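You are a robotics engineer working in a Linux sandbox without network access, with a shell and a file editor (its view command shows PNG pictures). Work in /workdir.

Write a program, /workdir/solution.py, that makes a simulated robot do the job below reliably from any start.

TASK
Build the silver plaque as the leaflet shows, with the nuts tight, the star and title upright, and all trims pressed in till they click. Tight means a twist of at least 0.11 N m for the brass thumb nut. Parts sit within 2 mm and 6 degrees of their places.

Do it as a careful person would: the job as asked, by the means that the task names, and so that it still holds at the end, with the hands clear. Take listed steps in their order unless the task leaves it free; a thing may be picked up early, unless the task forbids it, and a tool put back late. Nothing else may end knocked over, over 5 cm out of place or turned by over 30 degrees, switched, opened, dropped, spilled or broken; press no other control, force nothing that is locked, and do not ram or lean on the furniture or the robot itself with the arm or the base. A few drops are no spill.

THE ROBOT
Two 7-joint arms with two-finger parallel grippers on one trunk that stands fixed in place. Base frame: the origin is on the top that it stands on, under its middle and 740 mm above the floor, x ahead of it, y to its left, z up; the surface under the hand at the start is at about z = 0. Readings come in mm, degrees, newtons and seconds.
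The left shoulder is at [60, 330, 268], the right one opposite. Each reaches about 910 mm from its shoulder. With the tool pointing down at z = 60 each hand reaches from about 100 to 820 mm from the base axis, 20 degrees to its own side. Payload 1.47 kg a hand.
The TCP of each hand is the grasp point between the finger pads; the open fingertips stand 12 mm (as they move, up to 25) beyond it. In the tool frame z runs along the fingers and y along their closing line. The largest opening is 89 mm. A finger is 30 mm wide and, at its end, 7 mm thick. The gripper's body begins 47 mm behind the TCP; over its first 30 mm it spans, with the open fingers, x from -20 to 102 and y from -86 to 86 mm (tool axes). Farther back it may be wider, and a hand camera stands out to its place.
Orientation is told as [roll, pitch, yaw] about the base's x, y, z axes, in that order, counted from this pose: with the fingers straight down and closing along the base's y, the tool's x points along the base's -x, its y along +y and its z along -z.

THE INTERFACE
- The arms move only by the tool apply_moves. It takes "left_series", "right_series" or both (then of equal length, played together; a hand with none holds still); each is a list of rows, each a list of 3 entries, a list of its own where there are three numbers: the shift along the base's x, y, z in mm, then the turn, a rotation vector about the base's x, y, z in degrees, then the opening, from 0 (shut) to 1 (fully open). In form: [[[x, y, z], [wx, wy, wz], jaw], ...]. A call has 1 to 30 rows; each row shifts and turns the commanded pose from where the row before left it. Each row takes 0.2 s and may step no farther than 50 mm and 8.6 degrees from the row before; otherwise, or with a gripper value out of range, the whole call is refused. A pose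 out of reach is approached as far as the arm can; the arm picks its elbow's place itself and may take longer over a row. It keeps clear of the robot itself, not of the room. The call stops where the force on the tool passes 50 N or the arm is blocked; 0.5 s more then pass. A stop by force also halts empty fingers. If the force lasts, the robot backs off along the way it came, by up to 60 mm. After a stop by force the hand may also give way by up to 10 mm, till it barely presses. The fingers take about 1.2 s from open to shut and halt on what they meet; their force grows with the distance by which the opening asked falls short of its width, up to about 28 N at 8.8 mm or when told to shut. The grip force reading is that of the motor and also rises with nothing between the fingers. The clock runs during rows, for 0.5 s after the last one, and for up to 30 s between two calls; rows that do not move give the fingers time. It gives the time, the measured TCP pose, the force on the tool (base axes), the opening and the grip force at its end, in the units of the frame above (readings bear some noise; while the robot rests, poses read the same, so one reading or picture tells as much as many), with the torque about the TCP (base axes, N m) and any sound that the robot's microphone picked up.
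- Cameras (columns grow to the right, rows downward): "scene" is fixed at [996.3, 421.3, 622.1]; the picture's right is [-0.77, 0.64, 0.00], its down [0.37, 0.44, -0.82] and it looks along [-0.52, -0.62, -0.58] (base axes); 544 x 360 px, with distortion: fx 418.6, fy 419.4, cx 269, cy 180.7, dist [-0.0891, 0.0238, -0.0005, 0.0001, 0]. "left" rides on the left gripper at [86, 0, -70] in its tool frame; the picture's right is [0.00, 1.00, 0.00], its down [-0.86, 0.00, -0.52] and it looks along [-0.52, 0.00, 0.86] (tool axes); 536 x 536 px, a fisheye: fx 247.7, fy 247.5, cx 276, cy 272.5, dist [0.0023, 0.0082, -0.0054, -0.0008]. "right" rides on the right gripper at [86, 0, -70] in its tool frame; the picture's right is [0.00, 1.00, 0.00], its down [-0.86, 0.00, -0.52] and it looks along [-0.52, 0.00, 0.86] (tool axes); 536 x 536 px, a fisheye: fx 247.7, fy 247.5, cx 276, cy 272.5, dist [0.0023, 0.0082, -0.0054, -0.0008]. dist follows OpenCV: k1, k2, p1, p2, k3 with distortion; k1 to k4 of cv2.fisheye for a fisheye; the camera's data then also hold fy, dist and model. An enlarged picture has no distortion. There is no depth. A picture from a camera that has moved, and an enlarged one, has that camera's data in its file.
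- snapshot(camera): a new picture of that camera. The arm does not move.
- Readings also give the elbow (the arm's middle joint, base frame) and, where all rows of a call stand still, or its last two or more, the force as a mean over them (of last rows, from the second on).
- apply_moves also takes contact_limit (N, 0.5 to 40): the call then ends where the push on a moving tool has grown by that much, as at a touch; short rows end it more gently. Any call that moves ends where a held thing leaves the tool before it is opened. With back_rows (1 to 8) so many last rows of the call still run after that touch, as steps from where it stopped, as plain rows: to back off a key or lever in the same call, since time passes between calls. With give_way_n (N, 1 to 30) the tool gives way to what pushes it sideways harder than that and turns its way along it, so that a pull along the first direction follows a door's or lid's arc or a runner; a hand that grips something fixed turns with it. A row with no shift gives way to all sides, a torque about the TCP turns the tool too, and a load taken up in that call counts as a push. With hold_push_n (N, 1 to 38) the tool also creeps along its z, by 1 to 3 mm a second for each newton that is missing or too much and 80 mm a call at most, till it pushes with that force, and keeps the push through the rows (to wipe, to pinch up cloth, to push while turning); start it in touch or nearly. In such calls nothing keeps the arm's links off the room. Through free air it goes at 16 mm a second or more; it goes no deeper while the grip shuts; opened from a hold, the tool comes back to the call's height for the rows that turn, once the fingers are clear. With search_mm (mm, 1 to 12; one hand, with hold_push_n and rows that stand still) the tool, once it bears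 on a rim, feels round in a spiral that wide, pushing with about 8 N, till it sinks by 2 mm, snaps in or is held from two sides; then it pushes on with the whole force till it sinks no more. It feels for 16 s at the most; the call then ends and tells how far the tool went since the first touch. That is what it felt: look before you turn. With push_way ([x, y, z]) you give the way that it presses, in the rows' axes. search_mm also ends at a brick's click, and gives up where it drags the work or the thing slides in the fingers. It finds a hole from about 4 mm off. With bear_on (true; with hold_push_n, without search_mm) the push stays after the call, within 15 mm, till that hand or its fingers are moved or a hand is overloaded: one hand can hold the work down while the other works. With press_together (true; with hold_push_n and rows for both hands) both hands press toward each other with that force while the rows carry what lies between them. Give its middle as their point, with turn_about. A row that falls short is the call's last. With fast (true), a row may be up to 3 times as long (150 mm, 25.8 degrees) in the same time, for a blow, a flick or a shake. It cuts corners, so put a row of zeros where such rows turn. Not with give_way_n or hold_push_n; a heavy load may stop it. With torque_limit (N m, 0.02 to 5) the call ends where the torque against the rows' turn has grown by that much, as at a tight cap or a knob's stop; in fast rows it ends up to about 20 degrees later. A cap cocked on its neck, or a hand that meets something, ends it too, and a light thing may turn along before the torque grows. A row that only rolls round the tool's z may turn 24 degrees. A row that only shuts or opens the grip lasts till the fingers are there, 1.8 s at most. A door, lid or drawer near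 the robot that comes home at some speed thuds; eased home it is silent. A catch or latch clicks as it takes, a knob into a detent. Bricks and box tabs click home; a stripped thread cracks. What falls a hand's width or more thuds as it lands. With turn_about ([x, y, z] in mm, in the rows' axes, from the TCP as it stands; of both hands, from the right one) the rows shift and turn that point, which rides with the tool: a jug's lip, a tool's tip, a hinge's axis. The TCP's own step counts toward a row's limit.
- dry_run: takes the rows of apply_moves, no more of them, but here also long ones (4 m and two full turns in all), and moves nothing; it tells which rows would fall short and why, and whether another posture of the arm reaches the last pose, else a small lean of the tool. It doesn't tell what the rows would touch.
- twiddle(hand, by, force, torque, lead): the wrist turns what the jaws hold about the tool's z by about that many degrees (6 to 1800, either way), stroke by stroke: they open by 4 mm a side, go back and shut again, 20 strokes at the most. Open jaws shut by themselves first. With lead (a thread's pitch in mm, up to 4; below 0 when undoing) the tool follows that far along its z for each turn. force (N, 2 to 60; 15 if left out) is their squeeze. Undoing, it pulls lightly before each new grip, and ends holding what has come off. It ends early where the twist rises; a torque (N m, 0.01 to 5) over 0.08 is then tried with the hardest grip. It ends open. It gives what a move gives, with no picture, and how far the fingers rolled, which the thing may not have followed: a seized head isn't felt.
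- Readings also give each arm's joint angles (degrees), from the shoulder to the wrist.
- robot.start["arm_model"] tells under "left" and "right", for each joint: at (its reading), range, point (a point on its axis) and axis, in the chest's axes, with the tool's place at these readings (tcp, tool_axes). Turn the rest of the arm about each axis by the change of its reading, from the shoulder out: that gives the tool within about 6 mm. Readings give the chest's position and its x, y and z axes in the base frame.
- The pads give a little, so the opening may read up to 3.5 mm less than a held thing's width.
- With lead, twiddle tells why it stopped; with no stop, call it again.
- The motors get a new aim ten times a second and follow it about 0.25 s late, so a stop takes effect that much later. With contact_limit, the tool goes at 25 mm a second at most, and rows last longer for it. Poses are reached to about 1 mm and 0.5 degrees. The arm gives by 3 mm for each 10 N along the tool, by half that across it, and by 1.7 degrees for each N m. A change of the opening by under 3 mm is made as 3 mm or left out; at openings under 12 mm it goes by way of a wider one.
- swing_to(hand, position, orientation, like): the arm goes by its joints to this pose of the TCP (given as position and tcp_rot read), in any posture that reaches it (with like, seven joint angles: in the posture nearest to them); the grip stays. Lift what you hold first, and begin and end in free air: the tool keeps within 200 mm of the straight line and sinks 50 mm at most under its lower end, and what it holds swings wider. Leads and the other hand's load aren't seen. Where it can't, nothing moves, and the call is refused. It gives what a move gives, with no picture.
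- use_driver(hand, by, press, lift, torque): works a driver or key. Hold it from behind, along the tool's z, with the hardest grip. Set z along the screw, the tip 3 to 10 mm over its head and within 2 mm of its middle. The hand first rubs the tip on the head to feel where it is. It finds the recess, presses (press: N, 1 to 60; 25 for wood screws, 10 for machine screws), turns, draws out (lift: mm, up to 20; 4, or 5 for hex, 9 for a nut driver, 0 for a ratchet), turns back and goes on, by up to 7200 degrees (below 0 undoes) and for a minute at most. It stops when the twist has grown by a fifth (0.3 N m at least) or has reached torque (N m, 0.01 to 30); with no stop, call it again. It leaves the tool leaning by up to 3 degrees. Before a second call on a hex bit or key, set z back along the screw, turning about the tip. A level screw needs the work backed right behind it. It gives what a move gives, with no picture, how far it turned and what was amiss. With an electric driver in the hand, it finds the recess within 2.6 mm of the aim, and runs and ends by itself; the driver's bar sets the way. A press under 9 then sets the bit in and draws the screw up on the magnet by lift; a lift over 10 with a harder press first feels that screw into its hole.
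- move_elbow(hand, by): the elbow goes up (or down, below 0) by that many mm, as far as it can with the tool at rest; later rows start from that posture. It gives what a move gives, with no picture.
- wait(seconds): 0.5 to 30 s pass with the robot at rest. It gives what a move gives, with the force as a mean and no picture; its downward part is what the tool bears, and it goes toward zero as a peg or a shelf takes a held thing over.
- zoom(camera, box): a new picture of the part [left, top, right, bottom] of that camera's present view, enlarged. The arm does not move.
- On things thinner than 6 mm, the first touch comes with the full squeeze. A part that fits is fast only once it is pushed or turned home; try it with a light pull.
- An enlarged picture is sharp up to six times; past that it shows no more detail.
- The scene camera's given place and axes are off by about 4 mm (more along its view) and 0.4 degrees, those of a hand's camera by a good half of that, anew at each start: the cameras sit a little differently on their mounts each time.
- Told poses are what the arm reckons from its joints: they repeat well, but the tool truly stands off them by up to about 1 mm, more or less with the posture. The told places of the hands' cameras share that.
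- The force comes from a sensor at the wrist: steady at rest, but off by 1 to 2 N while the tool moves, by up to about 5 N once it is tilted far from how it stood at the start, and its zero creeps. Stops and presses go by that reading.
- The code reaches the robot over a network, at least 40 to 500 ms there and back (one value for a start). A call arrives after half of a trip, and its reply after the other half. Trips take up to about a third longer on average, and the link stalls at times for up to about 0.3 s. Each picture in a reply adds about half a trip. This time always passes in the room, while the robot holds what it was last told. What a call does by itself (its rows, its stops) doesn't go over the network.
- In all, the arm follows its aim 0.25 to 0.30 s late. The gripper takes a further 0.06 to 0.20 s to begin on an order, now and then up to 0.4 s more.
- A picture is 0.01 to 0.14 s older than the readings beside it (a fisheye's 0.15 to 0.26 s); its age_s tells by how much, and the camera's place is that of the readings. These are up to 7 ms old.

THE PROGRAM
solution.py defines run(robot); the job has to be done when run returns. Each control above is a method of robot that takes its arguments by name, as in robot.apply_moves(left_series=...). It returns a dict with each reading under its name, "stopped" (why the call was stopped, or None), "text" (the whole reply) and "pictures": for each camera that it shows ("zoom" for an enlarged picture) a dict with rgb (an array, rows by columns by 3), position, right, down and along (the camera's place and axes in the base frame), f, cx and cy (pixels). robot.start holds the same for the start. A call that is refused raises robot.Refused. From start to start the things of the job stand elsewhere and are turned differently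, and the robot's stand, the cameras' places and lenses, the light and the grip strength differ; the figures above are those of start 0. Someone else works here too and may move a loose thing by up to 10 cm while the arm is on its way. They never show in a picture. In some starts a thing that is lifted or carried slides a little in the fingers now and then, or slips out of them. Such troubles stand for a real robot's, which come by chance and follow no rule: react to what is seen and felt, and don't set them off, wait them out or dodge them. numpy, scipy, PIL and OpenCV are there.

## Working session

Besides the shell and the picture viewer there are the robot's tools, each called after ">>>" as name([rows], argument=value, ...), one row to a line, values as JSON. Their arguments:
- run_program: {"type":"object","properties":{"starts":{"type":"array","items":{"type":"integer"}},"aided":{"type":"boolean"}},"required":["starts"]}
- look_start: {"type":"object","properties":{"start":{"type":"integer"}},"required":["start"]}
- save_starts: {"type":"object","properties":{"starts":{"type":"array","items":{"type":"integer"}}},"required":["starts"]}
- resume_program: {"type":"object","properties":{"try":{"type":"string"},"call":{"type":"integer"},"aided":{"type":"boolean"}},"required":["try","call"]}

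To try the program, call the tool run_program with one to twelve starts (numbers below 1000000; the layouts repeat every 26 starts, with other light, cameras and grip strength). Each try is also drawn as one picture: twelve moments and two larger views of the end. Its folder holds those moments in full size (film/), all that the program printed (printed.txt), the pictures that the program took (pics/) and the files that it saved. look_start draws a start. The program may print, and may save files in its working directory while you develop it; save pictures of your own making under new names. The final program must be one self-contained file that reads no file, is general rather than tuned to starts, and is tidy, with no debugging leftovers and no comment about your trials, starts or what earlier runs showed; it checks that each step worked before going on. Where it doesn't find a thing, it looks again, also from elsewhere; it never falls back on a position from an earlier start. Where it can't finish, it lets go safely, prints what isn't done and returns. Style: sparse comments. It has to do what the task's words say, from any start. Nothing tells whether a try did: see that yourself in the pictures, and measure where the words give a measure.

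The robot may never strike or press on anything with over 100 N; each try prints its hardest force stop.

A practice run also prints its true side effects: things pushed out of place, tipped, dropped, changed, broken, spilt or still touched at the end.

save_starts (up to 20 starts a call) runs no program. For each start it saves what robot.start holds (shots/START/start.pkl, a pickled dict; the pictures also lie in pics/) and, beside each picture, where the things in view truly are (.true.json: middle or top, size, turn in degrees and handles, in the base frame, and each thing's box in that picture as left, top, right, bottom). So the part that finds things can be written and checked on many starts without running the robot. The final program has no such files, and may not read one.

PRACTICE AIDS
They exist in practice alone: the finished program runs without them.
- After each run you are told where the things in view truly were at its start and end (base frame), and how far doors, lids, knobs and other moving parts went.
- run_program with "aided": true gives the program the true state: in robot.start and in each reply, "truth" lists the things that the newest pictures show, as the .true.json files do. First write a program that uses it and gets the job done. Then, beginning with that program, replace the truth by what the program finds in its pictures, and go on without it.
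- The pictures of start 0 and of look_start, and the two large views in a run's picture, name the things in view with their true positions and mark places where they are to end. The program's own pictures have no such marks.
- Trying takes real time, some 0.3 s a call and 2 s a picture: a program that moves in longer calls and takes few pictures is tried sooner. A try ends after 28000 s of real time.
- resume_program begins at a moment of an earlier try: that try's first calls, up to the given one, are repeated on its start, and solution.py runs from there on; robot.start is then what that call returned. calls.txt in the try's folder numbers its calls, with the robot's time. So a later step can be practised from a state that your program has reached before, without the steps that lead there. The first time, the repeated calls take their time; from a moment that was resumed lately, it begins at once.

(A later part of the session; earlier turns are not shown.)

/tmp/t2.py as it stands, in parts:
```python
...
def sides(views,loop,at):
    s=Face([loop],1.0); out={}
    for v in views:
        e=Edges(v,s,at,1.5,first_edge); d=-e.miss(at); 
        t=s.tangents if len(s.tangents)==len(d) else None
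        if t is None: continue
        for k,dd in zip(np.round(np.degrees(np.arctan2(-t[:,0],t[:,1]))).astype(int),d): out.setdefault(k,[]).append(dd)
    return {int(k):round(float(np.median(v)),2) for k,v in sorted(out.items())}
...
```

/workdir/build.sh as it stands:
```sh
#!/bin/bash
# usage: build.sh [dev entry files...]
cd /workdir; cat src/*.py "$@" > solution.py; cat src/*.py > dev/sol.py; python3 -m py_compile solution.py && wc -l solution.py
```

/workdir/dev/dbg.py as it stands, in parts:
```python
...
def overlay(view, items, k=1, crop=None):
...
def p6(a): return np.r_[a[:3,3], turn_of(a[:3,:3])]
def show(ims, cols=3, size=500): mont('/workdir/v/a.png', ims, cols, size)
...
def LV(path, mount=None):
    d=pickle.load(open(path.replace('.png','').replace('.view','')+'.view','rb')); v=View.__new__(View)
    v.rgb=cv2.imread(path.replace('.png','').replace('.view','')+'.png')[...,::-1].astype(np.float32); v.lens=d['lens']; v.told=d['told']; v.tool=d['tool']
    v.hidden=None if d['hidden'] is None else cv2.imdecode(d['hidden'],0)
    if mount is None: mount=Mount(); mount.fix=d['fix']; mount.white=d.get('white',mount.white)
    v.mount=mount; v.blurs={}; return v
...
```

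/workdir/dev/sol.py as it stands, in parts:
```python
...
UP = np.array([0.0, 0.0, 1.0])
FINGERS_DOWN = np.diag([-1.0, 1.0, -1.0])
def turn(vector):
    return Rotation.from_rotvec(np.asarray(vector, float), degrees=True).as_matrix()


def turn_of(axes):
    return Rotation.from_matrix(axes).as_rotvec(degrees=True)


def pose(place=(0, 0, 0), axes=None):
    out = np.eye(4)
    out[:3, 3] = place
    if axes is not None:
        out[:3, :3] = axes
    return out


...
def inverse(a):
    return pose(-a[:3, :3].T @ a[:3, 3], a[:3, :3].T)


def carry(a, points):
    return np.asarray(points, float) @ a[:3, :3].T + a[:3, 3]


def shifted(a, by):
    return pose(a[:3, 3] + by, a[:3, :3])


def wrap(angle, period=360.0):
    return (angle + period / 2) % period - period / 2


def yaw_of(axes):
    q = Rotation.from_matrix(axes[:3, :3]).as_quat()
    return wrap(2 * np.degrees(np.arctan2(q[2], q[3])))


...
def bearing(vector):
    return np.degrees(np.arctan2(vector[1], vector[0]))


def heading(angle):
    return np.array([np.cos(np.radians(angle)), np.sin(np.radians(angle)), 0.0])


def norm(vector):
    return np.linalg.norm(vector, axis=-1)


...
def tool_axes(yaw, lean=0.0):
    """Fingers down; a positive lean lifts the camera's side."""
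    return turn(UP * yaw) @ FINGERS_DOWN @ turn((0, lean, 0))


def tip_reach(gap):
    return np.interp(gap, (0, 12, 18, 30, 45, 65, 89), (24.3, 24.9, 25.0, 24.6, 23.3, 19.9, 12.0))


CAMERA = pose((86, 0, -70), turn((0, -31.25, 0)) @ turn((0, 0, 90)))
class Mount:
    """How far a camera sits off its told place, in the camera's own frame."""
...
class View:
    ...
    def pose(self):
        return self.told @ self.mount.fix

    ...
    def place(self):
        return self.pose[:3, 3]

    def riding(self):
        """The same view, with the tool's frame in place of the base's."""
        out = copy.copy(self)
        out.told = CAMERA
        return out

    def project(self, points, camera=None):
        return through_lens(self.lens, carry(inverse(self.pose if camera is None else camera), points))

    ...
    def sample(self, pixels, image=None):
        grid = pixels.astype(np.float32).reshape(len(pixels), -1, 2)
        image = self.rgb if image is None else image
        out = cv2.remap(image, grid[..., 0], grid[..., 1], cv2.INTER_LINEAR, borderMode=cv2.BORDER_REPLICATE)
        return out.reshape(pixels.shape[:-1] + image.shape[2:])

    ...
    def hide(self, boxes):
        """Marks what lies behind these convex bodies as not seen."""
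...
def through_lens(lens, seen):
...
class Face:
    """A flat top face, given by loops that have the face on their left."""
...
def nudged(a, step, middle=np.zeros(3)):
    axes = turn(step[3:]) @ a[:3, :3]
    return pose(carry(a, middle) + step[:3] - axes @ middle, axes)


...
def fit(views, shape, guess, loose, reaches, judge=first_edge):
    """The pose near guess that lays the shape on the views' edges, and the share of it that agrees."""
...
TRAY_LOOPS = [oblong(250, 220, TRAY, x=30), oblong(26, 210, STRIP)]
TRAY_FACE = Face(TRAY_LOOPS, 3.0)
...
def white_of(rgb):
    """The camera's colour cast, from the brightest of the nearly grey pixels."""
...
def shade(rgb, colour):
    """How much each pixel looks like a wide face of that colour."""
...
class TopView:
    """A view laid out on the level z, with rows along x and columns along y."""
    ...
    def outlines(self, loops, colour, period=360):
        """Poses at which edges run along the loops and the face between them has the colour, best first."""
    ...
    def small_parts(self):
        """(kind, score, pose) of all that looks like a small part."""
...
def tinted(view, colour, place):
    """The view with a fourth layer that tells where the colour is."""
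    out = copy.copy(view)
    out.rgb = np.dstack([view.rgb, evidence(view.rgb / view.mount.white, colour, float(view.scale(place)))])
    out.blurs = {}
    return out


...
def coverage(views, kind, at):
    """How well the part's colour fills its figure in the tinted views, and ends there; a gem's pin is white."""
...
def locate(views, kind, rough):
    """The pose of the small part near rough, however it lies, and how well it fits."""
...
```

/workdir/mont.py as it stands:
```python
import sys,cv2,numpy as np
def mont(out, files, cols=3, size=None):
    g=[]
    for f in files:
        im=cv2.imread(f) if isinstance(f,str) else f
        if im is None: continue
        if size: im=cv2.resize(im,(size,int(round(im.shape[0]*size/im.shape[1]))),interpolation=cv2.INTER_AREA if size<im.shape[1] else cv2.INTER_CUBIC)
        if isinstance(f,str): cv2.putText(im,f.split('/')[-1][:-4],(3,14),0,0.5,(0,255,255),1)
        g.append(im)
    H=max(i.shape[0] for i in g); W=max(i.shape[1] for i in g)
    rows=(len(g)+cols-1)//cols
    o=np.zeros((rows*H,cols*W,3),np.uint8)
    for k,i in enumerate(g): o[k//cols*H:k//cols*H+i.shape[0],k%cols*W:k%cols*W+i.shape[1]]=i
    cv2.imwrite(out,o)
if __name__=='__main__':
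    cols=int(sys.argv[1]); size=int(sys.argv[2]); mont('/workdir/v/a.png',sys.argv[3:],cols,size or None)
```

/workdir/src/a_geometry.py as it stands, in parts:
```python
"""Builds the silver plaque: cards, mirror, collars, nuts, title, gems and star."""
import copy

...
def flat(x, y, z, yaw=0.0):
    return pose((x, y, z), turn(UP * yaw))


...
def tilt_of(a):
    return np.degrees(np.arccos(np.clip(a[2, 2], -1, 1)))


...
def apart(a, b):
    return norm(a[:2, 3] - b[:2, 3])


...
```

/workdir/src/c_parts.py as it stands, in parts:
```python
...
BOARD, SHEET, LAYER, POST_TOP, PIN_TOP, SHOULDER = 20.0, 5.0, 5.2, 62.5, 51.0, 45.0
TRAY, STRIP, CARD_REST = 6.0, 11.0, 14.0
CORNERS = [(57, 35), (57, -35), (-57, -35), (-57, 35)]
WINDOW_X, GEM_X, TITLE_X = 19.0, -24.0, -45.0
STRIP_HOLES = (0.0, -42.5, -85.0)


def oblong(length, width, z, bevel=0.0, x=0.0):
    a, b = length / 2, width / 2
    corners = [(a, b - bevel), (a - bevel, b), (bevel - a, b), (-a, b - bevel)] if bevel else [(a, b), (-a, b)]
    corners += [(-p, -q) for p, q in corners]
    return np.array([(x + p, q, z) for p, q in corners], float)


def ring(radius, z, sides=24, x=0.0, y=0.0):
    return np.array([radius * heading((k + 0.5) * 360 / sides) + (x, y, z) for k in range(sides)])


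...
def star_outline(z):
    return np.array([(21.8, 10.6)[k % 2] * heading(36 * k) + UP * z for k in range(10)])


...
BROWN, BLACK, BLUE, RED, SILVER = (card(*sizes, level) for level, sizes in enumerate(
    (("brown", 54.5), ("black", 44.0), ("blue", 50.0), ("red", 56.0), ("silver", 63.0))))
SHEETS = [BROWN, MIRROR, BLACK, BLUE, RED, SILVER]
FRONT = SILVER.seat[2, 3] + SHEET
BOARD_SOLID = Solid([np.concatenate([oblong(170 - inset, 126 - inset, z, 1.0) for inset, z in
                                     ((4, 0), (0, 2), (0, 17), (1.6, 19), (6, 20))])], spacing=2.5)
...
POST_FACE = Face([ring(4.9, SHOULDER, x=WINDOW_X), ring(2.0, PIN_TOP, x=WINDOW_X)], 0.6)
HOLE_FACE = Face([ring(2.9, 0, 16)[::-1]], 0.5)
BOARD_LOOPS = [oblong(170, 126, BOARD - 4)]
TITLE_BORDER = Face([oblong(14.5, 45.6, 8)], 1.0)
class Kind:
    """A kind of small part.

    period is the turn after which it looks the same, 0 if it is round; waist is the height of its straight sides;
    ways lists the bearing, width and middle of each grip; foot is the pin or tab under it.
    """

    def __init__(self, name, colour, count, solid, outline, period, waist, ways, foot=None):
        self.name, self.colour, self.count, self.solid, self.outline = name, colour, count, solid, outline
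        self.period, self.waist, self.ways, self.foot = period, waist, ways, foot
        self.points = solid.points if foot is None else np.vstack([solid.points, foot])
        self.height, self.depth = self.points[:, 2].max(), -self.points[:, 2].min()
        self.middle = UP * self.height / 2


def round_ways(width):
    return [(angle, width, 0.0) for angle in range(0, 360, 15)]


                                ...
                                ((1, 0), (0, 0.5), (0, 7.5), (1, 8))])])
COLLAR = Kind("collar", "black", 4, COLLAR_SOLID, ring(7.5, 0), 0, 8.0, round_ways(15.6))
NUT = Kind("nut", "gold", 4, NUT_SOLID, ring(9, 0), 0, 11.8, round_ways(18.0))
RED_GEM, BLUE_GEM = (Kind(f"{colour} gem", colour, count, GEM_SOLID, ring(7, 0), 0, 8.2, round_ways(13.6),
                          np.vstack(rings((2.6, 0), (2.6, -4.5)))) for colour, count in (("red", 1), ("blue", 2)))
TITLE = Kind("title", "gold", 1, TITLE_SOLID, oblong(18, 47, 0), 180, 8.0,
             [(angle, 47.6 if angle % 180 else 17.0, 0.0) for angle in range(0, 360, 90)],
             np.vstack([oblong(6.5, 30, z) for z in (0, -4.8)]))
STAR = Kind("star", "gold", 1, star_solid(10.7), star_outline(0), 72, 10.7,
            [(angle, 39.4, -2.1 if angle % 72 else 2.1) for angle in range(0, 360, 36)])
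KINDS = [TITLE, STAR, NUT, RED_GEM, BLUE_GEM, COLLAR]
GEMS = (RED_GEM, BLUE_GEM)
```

View /workdir/v/a.png

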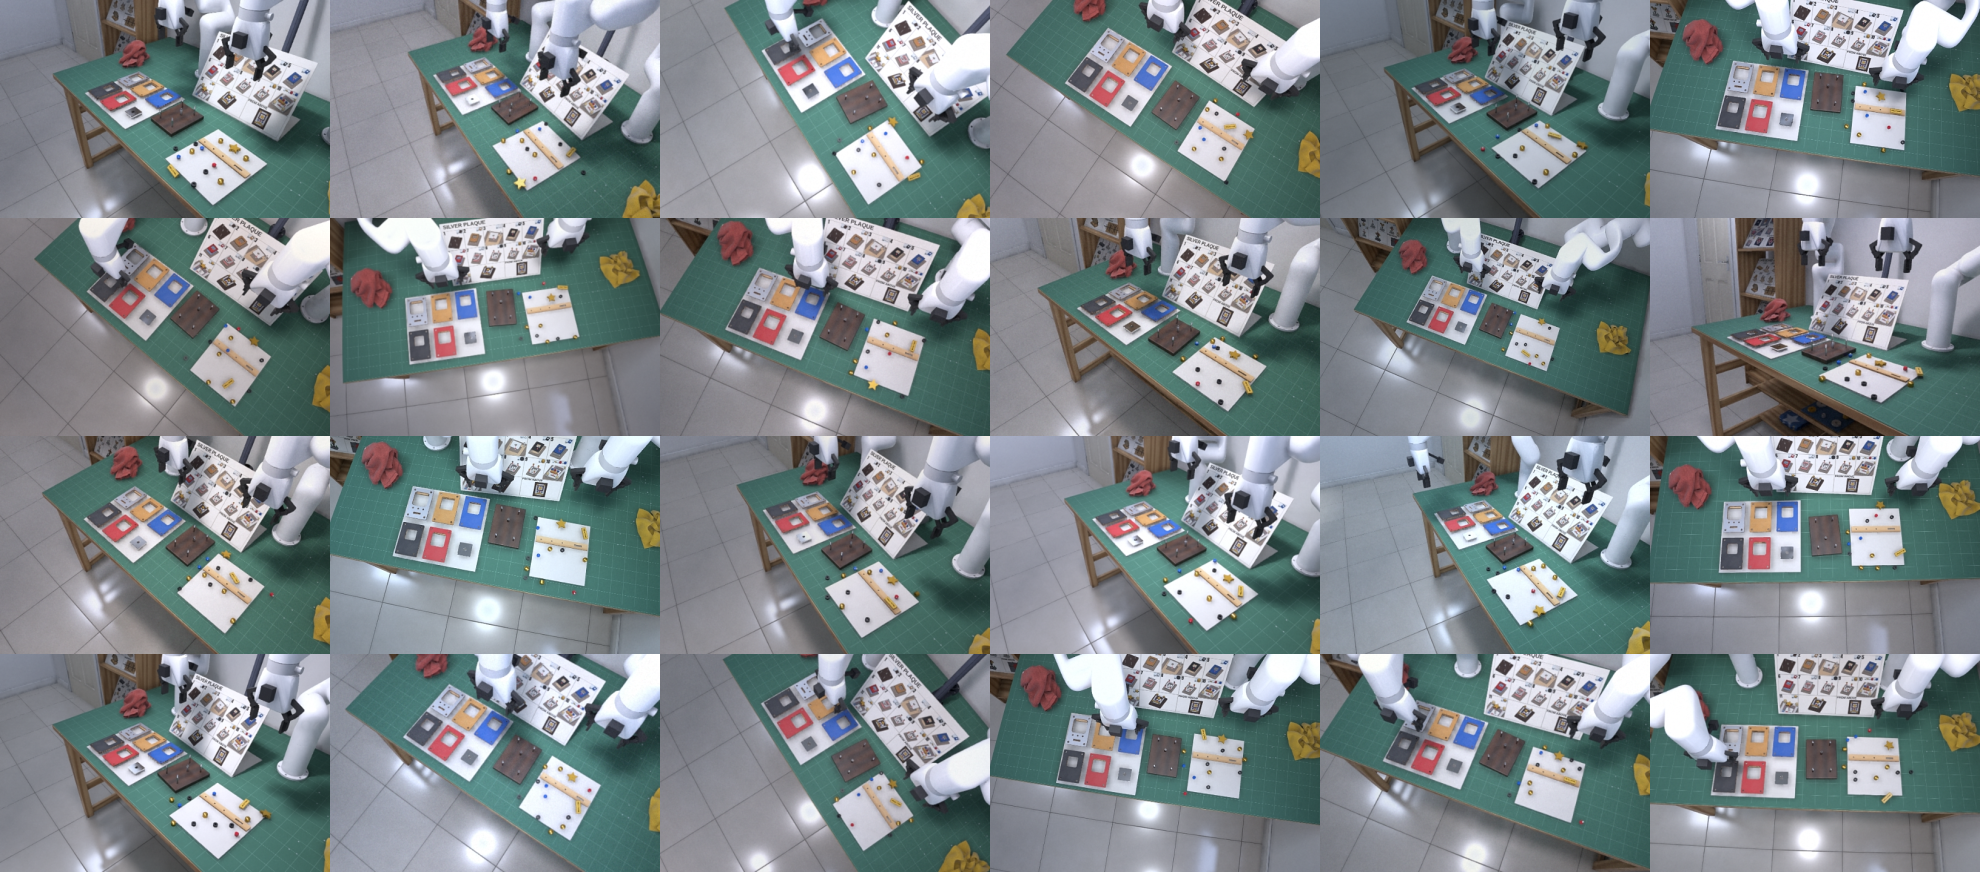

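```bash
cd /workdir; cat > src/e_arm.py <<'E'


class Trouble(Exception):
    """A step did not work."""


SAFE_HEIGHT = 112.0
GIVE = np.array([0.12, 0.12, 0.3])  # mm by which the arm gives for each newton


def box(x, y, z):
    return np.array([(a, b, c) for a in x for b in y for c in z], float)


def finger_boxes(gap):
    """The spans of the pads, their backing and the knuckles, in the tool's frame."""
    tip, half = tip_reach(gap), gap / 2
    return [spans for side in (-1, 1) for spans in (
        ((-15, 15), (side * half, side * (half + 6.5)), (tip - 40, tip)),
        ((-9, 9), (side * half, side * (half + 12.5)), (tip - 45, tip - 8)),
        ((-15, 15), (side * min(half, 12), side * (1.45 * half + 30)), (-60, tip - 42)))]


BODY = ((-25, 28), (-62, 62), (-130, -45))


def yaw_of_tool(at):
    return yaw_of(at[:3, :3] @ FINGERS_DOWN)


def upright(at, height):
    return pose((*at[:2, 3], height), tool_axes(yaw_of_tool(at)))


class Arm:
    """One arm; aim is the pose that it has been told to hold."""

    def __init__(self, rig, side):
        self.rig, self.side = rig, side
        self.mount = Mount()
        first = View(rig.reading["pictures"][side], self.mount)
        self.lens, self.mount.white = first.lens, white_of(first.rgb)
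        self.sign = 1 if side == "left" else -1
        self.shoulder = np.array([60.0, 330.0 * self.sign, 268.0])
        self.opening, self.aim, self.load = self.gap, self.at, None

    def read(self, name):
        return self.rig.reading[f"{self.side}_{name}"]

    @property
    def at(self):
        axes = Rotation.from_euler("xyz", self.read("tcp_rot"), degrees=True).as_matrix()
        return pose(self.read("position"), axes @ FINGERS_DOWN)

    @property
    def gap(self):
        return self.read("finger_gap")

    @property
    def force(self):
        return np.array(self.read("ft_force"), float)

    def middle(self, place):
        """The yaw at which the wrist is near the middle of its range, over that place."""
        return 155 * self.sign + bearing(place[:2] - self.shoulder[:2])

    def strain(self, goal):
        return abs(wrap(yaw_of_tool(goal) - self.middle(goal[:3, 3])))

    def rows(self, goals, step=48.0, pause=0):
        """Rows from the aim through the goals, which keep the wrist in its range."""
        rows, last = [], self.aim
        near = self.middle(last[:3, 3]) + self.sign * self.read("joint angles")[6]
        for goal in goals:
            yaws = [around + wrap(yaw_of_tool(a) - around)
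                    for a, around in ((last, near), (goal, self.middle(goal[:3, 3])))]
            leans = [turn(-UP * yaw) @ a[:3, :3] for yaw, a in zip(yaws, (last, goal))]
            lean, shift = turn_of(leans[1] @ leans[0].T), goal[:3, 3] - last[:3, 3]
            rolls = norm(shift) + norm(lean) + abs(last[2, 2] + 1) < 1e-6
            swing = np.hypot(yaws[1] - yaws[0], norm(lean)) / (23.0 if rolls else 8.2)
            count = int(np.ceil(max(norm(shift) / step, swing, 1e-6)))
            axes = [turn(UP * np.interp(k, (0, 1), yaws)) @ turn(lean * k) @ leans[0]
                    for k in np.linspace(0, 1, count + 1)]
            rows += [self.row(shift / count, turn_of(b @ a.T)) for a, b in zip(axes, axes[1:])] + [self.row()] * pause
            last, near = goal, yaws[1]
        return rows

    def row(self, shift=(0, 0, 0), by=(0, 0, 0), opening=None):
        return [[round(float(v), 4) for v in shift], [round(float(v), 4) for v in by],
                float(np.clip((self.opening if opening is None else opening) / 89, 0, 1))]

    def play(self, rows, aim=None, **options):
        """Runs the rows, which end at aim if that is known, and tells why they stopped, if they did."""
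        for first in range(0, len(rows), 30):
            stopped = self.rig.call("apply_moves", **{f"{self.side}_series": rows[first:first + 30]},
                                    **options)["stopped"]
            if stopped:
                break
        self.aim = self.at if stopped or aim is None else aim
        return stopped

    def off(self, goal, point=(0, 0, 0)):
        """The shift of a point of the tool, and the turn, that are still missing to goal."""
        at = self.at
        return carry(goal, point) - carry(at, point), turn_of(goal[:3, :3] @ at[:3, :3].T)

    def go(self, *goals, step=48.0):
        for _ in range(3):
            stopped = self.play(self.rows(goals, step, 1), goals[-1])
            shift, angle = self.off(goals[-1])
            if stopped or (norm(shift) < 2.5 and norm(angle) < 1.5):
                break
            self.aim, goals = self.at, goals[-1:]
        if stopped or norm(shift) > 4 or norm(angle) > 3:
            raise Trouble(f"the {self.side} hand did not get to {goals[-1][:3, 3].round()}")
        self.aim = nudged(goals[-1], -0.3 * np.r_[shift, angle])

    def travel(self, goal, opening=None):
        """Goes up, across with the fingers down, and down to goal."""
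        start = self.aim
        heights = [max(a[2, 3], SAFE_HEIGHT) for a in (start, goal)]
        way = []
        if start[2, 3] < SAFE_HEIGHT - 3:
            way.append(shifted(start, UP * (heights[0] - start[2, 3])))
        if start[2, 2] > -0.95:
            way.append(upright(start, heights[0]))
        if goal[2, 2] > -0.95:
            way.append(upright(goal, heights[1]))
        way.append(shifted(goal, UP * (heights[1] - goal[2, 3])))
        if opening is not None:
            self.opening = opening
        self.go(*way, *[goal] * bool(goal[2, 3] < heights[1]))
        if opening is not None and abs(self.gap - opening) > 2.5:
            self.grip(opening)

    def settle(self, goal, point=(0, 0, 25)):
        """Takes out what the arm is still off goal; it ignores steps of a millimetre, so it comes anew."""
        for _ in range(3):
            shift, angle = self.off(goal, point)
            if norm(shift[:2]) < 0.3 and abs(shift[2]) < 0.6 and norm(angle) < 0.35:
                break
            shift -= np.cross(np.radians(angle), goal[:3, :3] @ point)
            away = np.cross(UP, heading(bearing(goal[:3, 3] - self.shoulder))) + 3 * UP
            self.play([self.row(shift + away, angle + UP), self.row(-away, -UP), self.row()])
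        self.aim = goal

    def feel(self, down, limit=2.0, step=1.2):
        """Moves slowly down by so much, and tells whether something was met on the way."""
        goal = shifted(self.aim, -UP * down)
        return bool(self.play(self.rows([goal], step), goal, contact_limit=limit))

    def rise(self, by=14.0):
        if self.feel(-by, 7.0, 3.5):
            raise Trouble(f"the {self.side} hand is caught")

    def grip(self, opening):
        self.opening = opening
        self.play([self.row()], self.aim)

    def ease(self, rest):
        """Gives way until the force on the tool is back at rest."""
        for _ in range(4):
            if norm(self.force - rest) < 2.5:
                break
            self.play([self.row(GIVE * (self.force - rest)), self.row()])
        self.aim = self.at

    def search(self, width):
        """Feels round under a light push until the held part sinks in."""
        rest = self.force
        self.play([self.row()] * 3, hold_push_n=8, search_mm=width)
        self.ease(rest)

    def press(self, force, done):
        """Pushes down harder and harder, giving way to the sides, until done() or up to that force."""
        rest = self.force
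        for _ in range(8):
            load = self.force - rest
            if done() or load[2] > force - 2:
                break
            step = GIVE * (*load[:2], -min(10.0, force - load[2]))
            if self.play([self.row(step / 2)] * 2 + [self.row()]):
                break
        self.ease(rest)

    def look(self, points=None):
        """A picture of the hand's camera, enlarged round the points if any are given."""
        if points is None:
            picture = self.rig.picture("snapshot", camera=self.side)[self.side]
        else:
            pixels = through_lens(self.lens, carry(inverse(self.at @ CAMERA @ self.mount.fix), points))
            low, high = pixels.min(0), pixels.max(0)
            half = np.clip((high - low).max() / 2, 45, 170)
            centre = np.clip((low + high) / 2, half, 535 - half)
            frame = [int(round(v)) for v in (*(centre - half), *(centre + half))]
            picture = self.rig.picture("zoom", camera=self.side, box=frame)["zoom"]
        view = View(picture, self.mount)
        view.tool = view.told @ inverse(CAMERA)
        view.hide([carry(view.tool, box(*spans)) for spans in [BODY] + finger_boxes(self.gap)])
        return view


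class Rig:
    def __init__(self, robot):
        self.robot, self.reading, self.clicks = robot, dict(robot.start), 0
        self.left, self.right = Arm(self, "left"), Arm(self, "right")

    def ask(self, name, **arguments):
        try:
            reply = getattr(self.robot, name)(**arguments)
        except self.robot.Refused as refusal:
            raise Trouble(f"{name} was refused: {refusal}") from refusal
        self.clicks += sum(line.startswith("heard") and ("snap" in line or "click" in line)
                           for line in reply["text"].splitlines())
        return reply

    def call(self, name, **arguments):
        self.reading = self.ask(name, **arguments)
        return self.reading

    def picture(self, name, **arguments):
        return self.ask(name, **arguments)["pictures"]
E
grep -rh "heard" runs/*/log.txt runs/*/printed.txt 2>/dev/null | grep -o "heard[^']*" | sort | uniq -c; ls runs/013_start5 | head -20; cat > /tmp/t21.py <<'E'
import sys; sys.path.insert(0,'/workdir/dev')
from dbg import *
ims=[]
for s in (2,5,9,12,17,23):
    vs=[LV(f) for f in sorted(glob.glob(f'/workdir/runs/013_start{s}/*_tile.view'))]
    st=pickle.load(open(f'/workdir/shots/{s}/start.pkl','rb')); m=Mount(); v=View(st['pictures']['left'],m); m.white=white_of(v.rgb); v.tool=v.told@inverse(CAMERA); v.hide([carry(v.tool,box(*b)) for b in [BODY]+finger_boxes(89)])
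    r=TopView(v,(290,-150),(700,600),7,2.0).outlines(TRAY_LOOPS,'silver')[0][1]; r[2,3]=0
    a,q=fit(vs,TRAY_FACE,r,(9,9,0,0,0,4),(9,5,3,2,1.5))
    print(s,p6(r),p6(a),round(q,2),[p6(fit([w],TRAY_FACE,a,(9,9,0,0,0,4),(3,2,1.5))[0])[:2] for w in vs])
    ims+= [overlay(w,[(TRAY_FACE,a)]) for w in vs[:2]]
show(ims,4,450)
E
./build.sh; python3 /tmp/t21.py
```

```text
      1 heard: snap
001_cal.png
001_cal.view
002_cal.png
002_cal.view
003_cal.png
003_cal.view
004_cal.png
004_cal.view
005_tile.png
005_tile.view
006_tile.png
006_tile.view
007_tile.png
007_tile.view
008_tile.png
008_tile.view
009_p00_bluegem.png
009_p00_bluegem.view
010_p00_bluegem.png
010_p00_bluegem.view
911 solution.py
2 [444. 182.   0.   0.   0.   0.] [450.19 184.21   0.     0.     0.     0.14] 0.62 [array([450.45, 184.76]), array([450.49, 184.48]), array([449.55, 183.9 ]), array([449.77, 184.09])]
5 [446. 186.   0.   0.   0.   0.] [449.25 185.68   0.     0.     0.     0.11] 0.5 [array([449.82, 185.88]), array([448.47, 186.02]), array([447.85, 185.94]), array([449.13, 185.12])]
9 [450. 282.   0.   0.   0.   0.] [450.33 284.7    0.     0.     0.     0.04] 0.78 [array([450.37, 285.18]), array([450.2 , 284.85]), array([450.21, 284.4 ]), array([450.56, 284.34])]
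12 [446. 284.   0.   0.   0.   0.] [449.19 288.76   0.     0.     0.     0.03] 0.74 [array([449.56, 288.75]), array([448.98, 289.01]), array([448.92, 288.73]), array([449.49, 288.65])]
17 [444. 186.   0.   0.   0.   0.] [449.9  184.37   0.     0.     0.     0.04] 0.63 [array([450.33, 184.61]), array([449.7 , 184.88]), array([449.53, 184.08]), array([449.61, 184.15])]
23 [450. 234.   0.   0.   0.   0.] [451.4  235.03   0.     0.     0.    -0.03] 0.37 [array([450.74, 235.74]), array([450.42, 234.09]), array([452.45, 233.37]), array([452.33, 235.44])]
```

View /workdir/v/a.png

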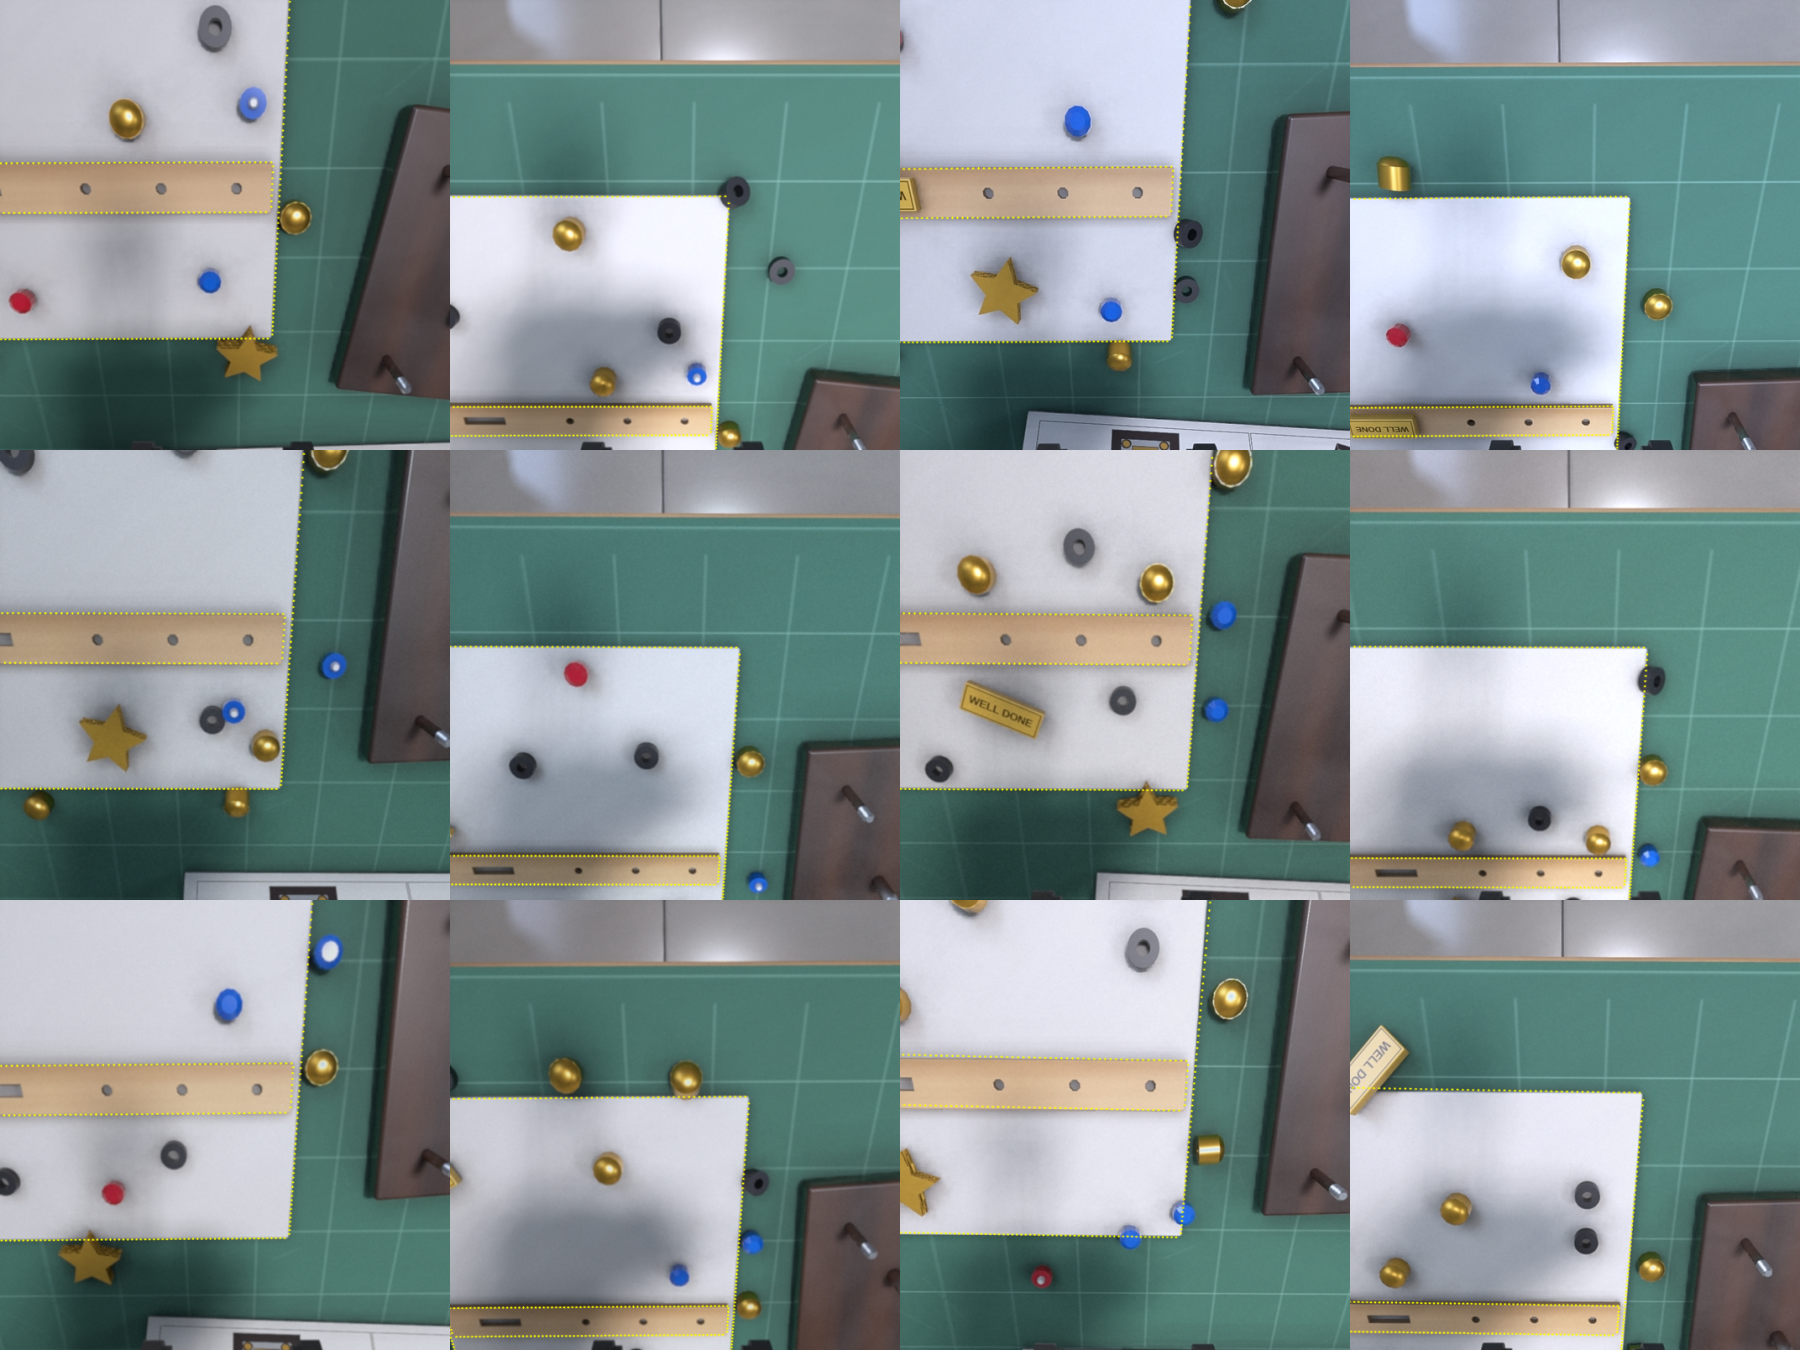

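```bash
cd /workdir; python3 - <<'E'
import re
s=open('src/c_parts.py').read()
s=s.replace("STRIP_HOLES = (0.0, -42.5, -85.0)\n","")
s=s.replace("HOLE_FACE = Face([ring(2.9, 0, 16)[::-1]], 0.5)\n","")
s=s.replace('''    period is the turn after which it looks the same, 0 if it is round; waist is the height of its straight sides;
    ways lists the bearing, width and middle of each grip; foot is the pin or tab under it.
    """

    def __init__(self, name, colour, count, solid, outline, period, waist, ways, foot=None):
        self.name, self.colour, self.count, self.solid, self.outline = name, colour, count, solid, outline
        self.period, self.waist, self.ways, self.foot = period, waist, ways, foot
''','''    period is the turn after which it looks the same, 0 if it is round; hold is the height at which it is gripped;
    ways lists the bearing, width and middle of each grip; foot is the pin or tab under it.
    """

    def __init__(self, name, colour, count, solid, outline, period, hold, ways, foot=None):
        self.name, self.colour, self.count, self.solid, self.outline = name, colour, count, solid, outline
        self.period, self.hold, self.ways, self.foot = period, hold, ways, foot
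''')
s=s.replace("ring(7.5, 0), 0, 8.0,","ring(7.5, 0), 0, 5.8,").replace("ring(9, 0), 0, 11.8, round_ways(18.0)","ring(9, 0), 0, 7.0, round_ways(17.8)")
s=s.replace("ring(7, 0), 0, 8.2,","ring(7, 0), 0, 5.6,").replace("oblong(18, 47, 0), 180, 8.0,","oblong(18, 47, 0), 180, 5.6,").replace("star_outline(0), 72, 10.7,","star_outline(0), 72, 7.0,")
s+='''
NUT_LEAD, NUT_BASE = POST_TOP - 2.3, FRONT + COLLAR.height
TRIMS = [(TITLE, flat(TITLE_X, 0, FRONT)), (RED_GEM, flat(GEM_X, 0, FRONT)), (BLUE_GEM, flat(GEM_X, 22, FRONT)),
         (BLUE_GEM, flat(GEM_X, -22, FRONT)), (STAR, flat(WINDOW_X, 0, SHOULDER))]
'''
open('src/c_parts.py','w').write(s)
E
cat > src/f_planning.py <<'E'


STEEP = 5.0  # a gap above a thing counts this many times a gap beside it
CORNER = 11.0  # from the middle of a pad to its rounded corner
WRIST_RANGE = 150.0
PROPPED = 46.0  # the tilt at which a gem rests on its pin and its rim


@functools.lru_cache(maxsize=None)
def hand_points(gap):
    """Points spread over the hand, in the tool's frame."""
    wide = [BODY, ((28, 108), (-28, 28), (-100, -49)), ((-56, -25), (-30, 30), (-120, -69)),
            ((-48, 48), (-48, 48), (-230, -130))]
    points = np.concatenate([box(*(np.linspace(a, b, int(abs(b - a) / spacing) + 2) for a, b in spans))
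                             for k, spans in enumerate(finger_boxes(gap) + wide)
                             for spacing in [4.5 if k in (0, 1, 3, 4) else 14]])
    corner = np.maximum(np.c_[abs(points[:, 0]) - CORNER, points[:, 2] - tip_reach(gap) + 4], 0)
    shrink = corner * (1 - 4 / np.maximum(norm(corner), 4))[:, None]
    return points - np.c_[np.sign(points[:, 0]) * shrink[:, 0], 0 * shrink[:, 0], shrink[:, 1]]


class Obstacles:
    """The table, the leaflet's side of it, and upright prisms round the given (pose, points)."""

    def __init__(self, things):
        ways = np.array([heading(angle) for angle in range(0, 360, 30)])
        self.sides = np.array([ways @ turn(UP * bearing(at[:3, 1])).T for at, _ in things])
        points = [carry(*thing) for thing in things]
        self.limits = np.array([(p @ sides.T).max(0) for p, sides in zip(points, self.sides)])
        self.tops = np.array([p[:, 2].max() for p in points])

    def room(self, points):
        free = min((points[:, 0] + 0.27 * points[:, 2] - 295).min(), STEEP * points[:, 2].min())
        low = points[points[:, 2] < self.tops.max() + 5]
        beside = ((low @ self.sides.reshape(-1, 3).T).reshape(-1, *self.limits.shape) - self.limits).max(-1)
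        return min(free, np.maximum(beside, STEEP * (low[:, 2:] - self.tops)).min(initial=free))

    def hand_room(self, goal, *gaps):
        return min(self.room(carry(goal, hand_points(round(gap)))) for gap in gaps)


class Grip:
    """A way to hold a part: the tool's pose at the pick, and the part's pose in the tool's frame."""

    def __init__(self, kind, goal, held, width, opening, score=0.0):
        self.kind, self.goal, self.held = kind, goal, held
        self.width, self.opening, self.score = width, opening, score


def grips(arm, kind, at, obstacles, offsets):
    """The grips from straight above that leave room, with the part so far along the pads as the offsets say."""
    for angle, width, middle in kind.ways:
        closing = at[:3, :3] @ heading(angle)
        axes, point = tool_axes(bearing(closing) - 90), middle * heading(angle) + UP * kind.hold
        if abs(closing[2]) > 0.2 or arm.strain(pose(at[:3, 3], axes)) > WRIST_RANGE:
            continue
        squared = axes.T @ turn(np.degrees(np.cross(closing, axes[:, 1]))) @ at[:3, :3]
        for offset in offsets:
            options = []
            for depth, spare in itertools.product((4.0, 2.5, 1.0, -0.3), (9.0, 5.0)):
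                within = np.array([offset, 0, tip_reach(width) - depth])
                goal = pose(carry(at, point) - axes @ within, axes)
                room = obstacles.hand_room(goal, width + spare, width)
                score = min(room, spare / 2 - 0.5) + 0.8 * depth - 0.05 * abs(offset) - (arm.strain(goal) / 130) ** 4
                if room > 0.7:
                    options.append(Grip(kind, goal, pose(within - squared @ point, squared), width, width + spare, score))
                if room > 4:
                    break
            if options:
                yield max(options, key=lambda grip: grip.score)


def righting(grip):
    """The lean that brings the held part nearest to upright with the hand off the floor, and the tilt then left."""
    tilt = wrap(np.degrees(np.arctan2(grip.held[0, 2], -grip.held[2, 2])) - 30) + 30
    wanted = PROPPED if grip.kind in GEMS and tilt > 62 else 0.0
    part, hand = carry(grip.held, grip.kind.points), hand_points(round(grip.width))
    for lean in np.linspace(np.clip(tilt - wanted, -32, 65), 0, 9):
        up = tool_axes(0, lean)[2]
        if (hand @ up).min() > (part @ up).min() + 1:
            break
    return lean, abs(tilt - lean)


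def placings(arm, grip, seat, obstacles):
    """(room, pose of the tool) for the turns at which the held part can be set on its seat."""
    step = 360 if grip.kind is TITLE else grip.kind.period or 10
    goals = [seat @ flat(0, 0, 0, angle) @ inverse(grip.held) for angle in range(0, 360, step)]
    options = [(obstacles.hand_room(goal, grip.width + 4.5, grip.width), goal)
               for goal in goals if arm.strain(goal) < WRIST_RANGE]
    return [option for option in options if option[0] > 0.7]


def overhead(arm, place, height=135.0):
    """The pose at which the camera is straight over that place."""
    axes = tool_axes(90 * arm.sign)
    return pose((*place[:2], height) - axes @ (CAMERA[0, 3], 0, 0), axes)


def around(points, margin=8.0):
    low, high = points.min(0) - (margin, margin, 0), points.max(0) + (margin, margin, 0)
    return box(*np.linspace(low, high, 3).T)
E
sed -i 's/^import copy$/import copy\nimport functools\nimport itertools/; /^from scipy import ndimage$/d' src/a_geometry.py; grep -n ndimage src/*.py
cat > src/g_bench.py <<'E'


class Part:
    def __init__(self, kind, at, quality):
        self.kind, self.at, self.quality, self.misses = kind, at, quality, 0


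class Bench:
    """What lies where on the table, as the hands' cameras show it."""

    def __init__(self, rig):
        self.left, self.right = rig.left, rig.right
        self.plaque = self.tray = None
        self.sheets, self.loose, self.fitted, self.front = {}, [], [], BOARD

    def obstacles(self, without=None):
        things = [(self.tray, loop) for loop in TRAY_LOOPS]
        things += [(self.plaque, points) for points in (oblong(170, 126, BOARD), oblong(134, 90, self.front))]
        things += [(self.plaque, ring(3.2, POST_TOP, 12, *corner)) for corner in CORNERS]
        things += [(self.plaque, ring(2.6, PIN_TOP, 12, WINDOW_X))]
        things += [(self.plaque @ seat, kind.points) for kind, seat in self.fitted]
        things += [(at, sheet.loops[0]) for sheet, at in self.sheets.items()]
        return Obstacles(things + [(part.at, part.kind.points) for part in self.loose if part is not without])

    def overviews(self, arm):
        """Wide views of the table: from where the hand is, then from other places."""
        if arm.aim[2, 3] < SAFE_HEIGHT:
            arm.travel(upright(arm.aim, 135))
        yield arm.look()
        for x, y, yaw in ((480, 150, 90), (450, 0, 180), (480, 380, 90)):
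            arm.travel(pose((x, y * arm.sign, 270), tool_axes(yaw * arm.sign)))
            yield arm.look()

    @staticmethod
    def laid_out(view, z):
        return TopView(view, (290, view.place[1] - 400), (700, view.place[1] + 400), z, 2.0)

    def find_tray(self):
        for view in self.overviews(self.left):
            found = self.laid_out(view, 7).outlines(TRAY_LOOPS, "silver")
            if found and found[0][0] > 0.6:
                self.tray = shifted(found[0][1], -UP * 7)
                return
        raise Trouble("the tray is not to be seen")

    def spot_plaque(self, view):
        return [shifted(at, -UP * 16) for _, at in self.laid_out(view, 16).outlines(BOARD_LOOPS, "board", 180)[:2]]

    def fit_plaque(self, arm, rough):
        """Looks closely at the board, and tells whether it is there."""
        arm.travel(overhead(arm, rough[:3, 3]))
        view = arm.look(carry(rough, around(BOARD_SOLID.points, 14)))
        at, quality = fit([view], BOARD_SOLID, rough, (9, 9, 0, 0, 0, 5), (12, 7, 4, 2, 1, 1), board_edge)
        if quality < 0.45:
            return False
        turned = [at, at @ flat(0, 0, 0, 180)]
        if self.front > BOARD:
            self.plaque = min(turned, key=lambda a: abs(wrap(yaw_of(a) - yaw_of(self.plaque))))
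        else:
            self.plaque = max(turned, key=lambda a: fit([view], POST_FACE, a, (.7, .7, 0, 0, 0, 0), (1.5, 1, 1))[1])
        return True

    def see_plaque(self, arm):
        if self.plaque is not None and self.fit_plaque(arm, self.plaque):
            return
        for view in self.overviews(arm):
            if any(self.fit_plaque(arm, rough) for rough in self.spot_plaque(view)):
                return
        raise Trouble("the plaque back is not to be seen")

    def see_front(self, arm):
        """The plaque's pose by its silver card, which has a little play on the posts."""
        self.see_plaque(arm)
        seat = self.plaque @ SILVER.seat
        view = arm.look(carry(seat, around(SILVER.face.points)))
        at, quality = fit([view], SILVER.face, seat, (1, 1, 0.3, 0, 0, 1), (3, 2, 1, 1))
        return flat(*at[:2, 3], 0, yaw_of(at)) if quality > 0.55 else self.plaque

    def spot_sheets(self, view, sheets):
        top = self.laid_out(view, CARD_REST + SHEET)
        for sheet in sorted(sheets, key=lambda s: s is MIRROR):
            self.sheets.pop(sheet, None)
            taken = list(self.sheets.values()) + [self.plaque] * (self.plaque is not None)
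            for score, at in top.outlines(sheet.loops, sheet.colour, 90 if sheet is MIRROR else 360):
                if score > 0.55 and all(apart(at, other) > 50 for other in taken):
                    self.sheets[sheet] = shifted(at, -UP * SHEET)
                    break

    def fit_sheet(self, arm, sheet):
        """Looks closely at the sheet, and tells whether it is there."""
        rough = self.sheets[sheet]
        arm.travel(overhead(arm, rough[:3, 3]))
        view = arm.look(carry(rough, around(sheet.face.points, 16)))
        level = flat(*rough[:2, 3], CARD_REST, yaw_of(rough))
        tries = [fit([view], sheet.face, level, (9, 9, 0.2, 0, 0, 4), (reach, 5, 3, 2, 1, 1)) for reach in (5, 10)]
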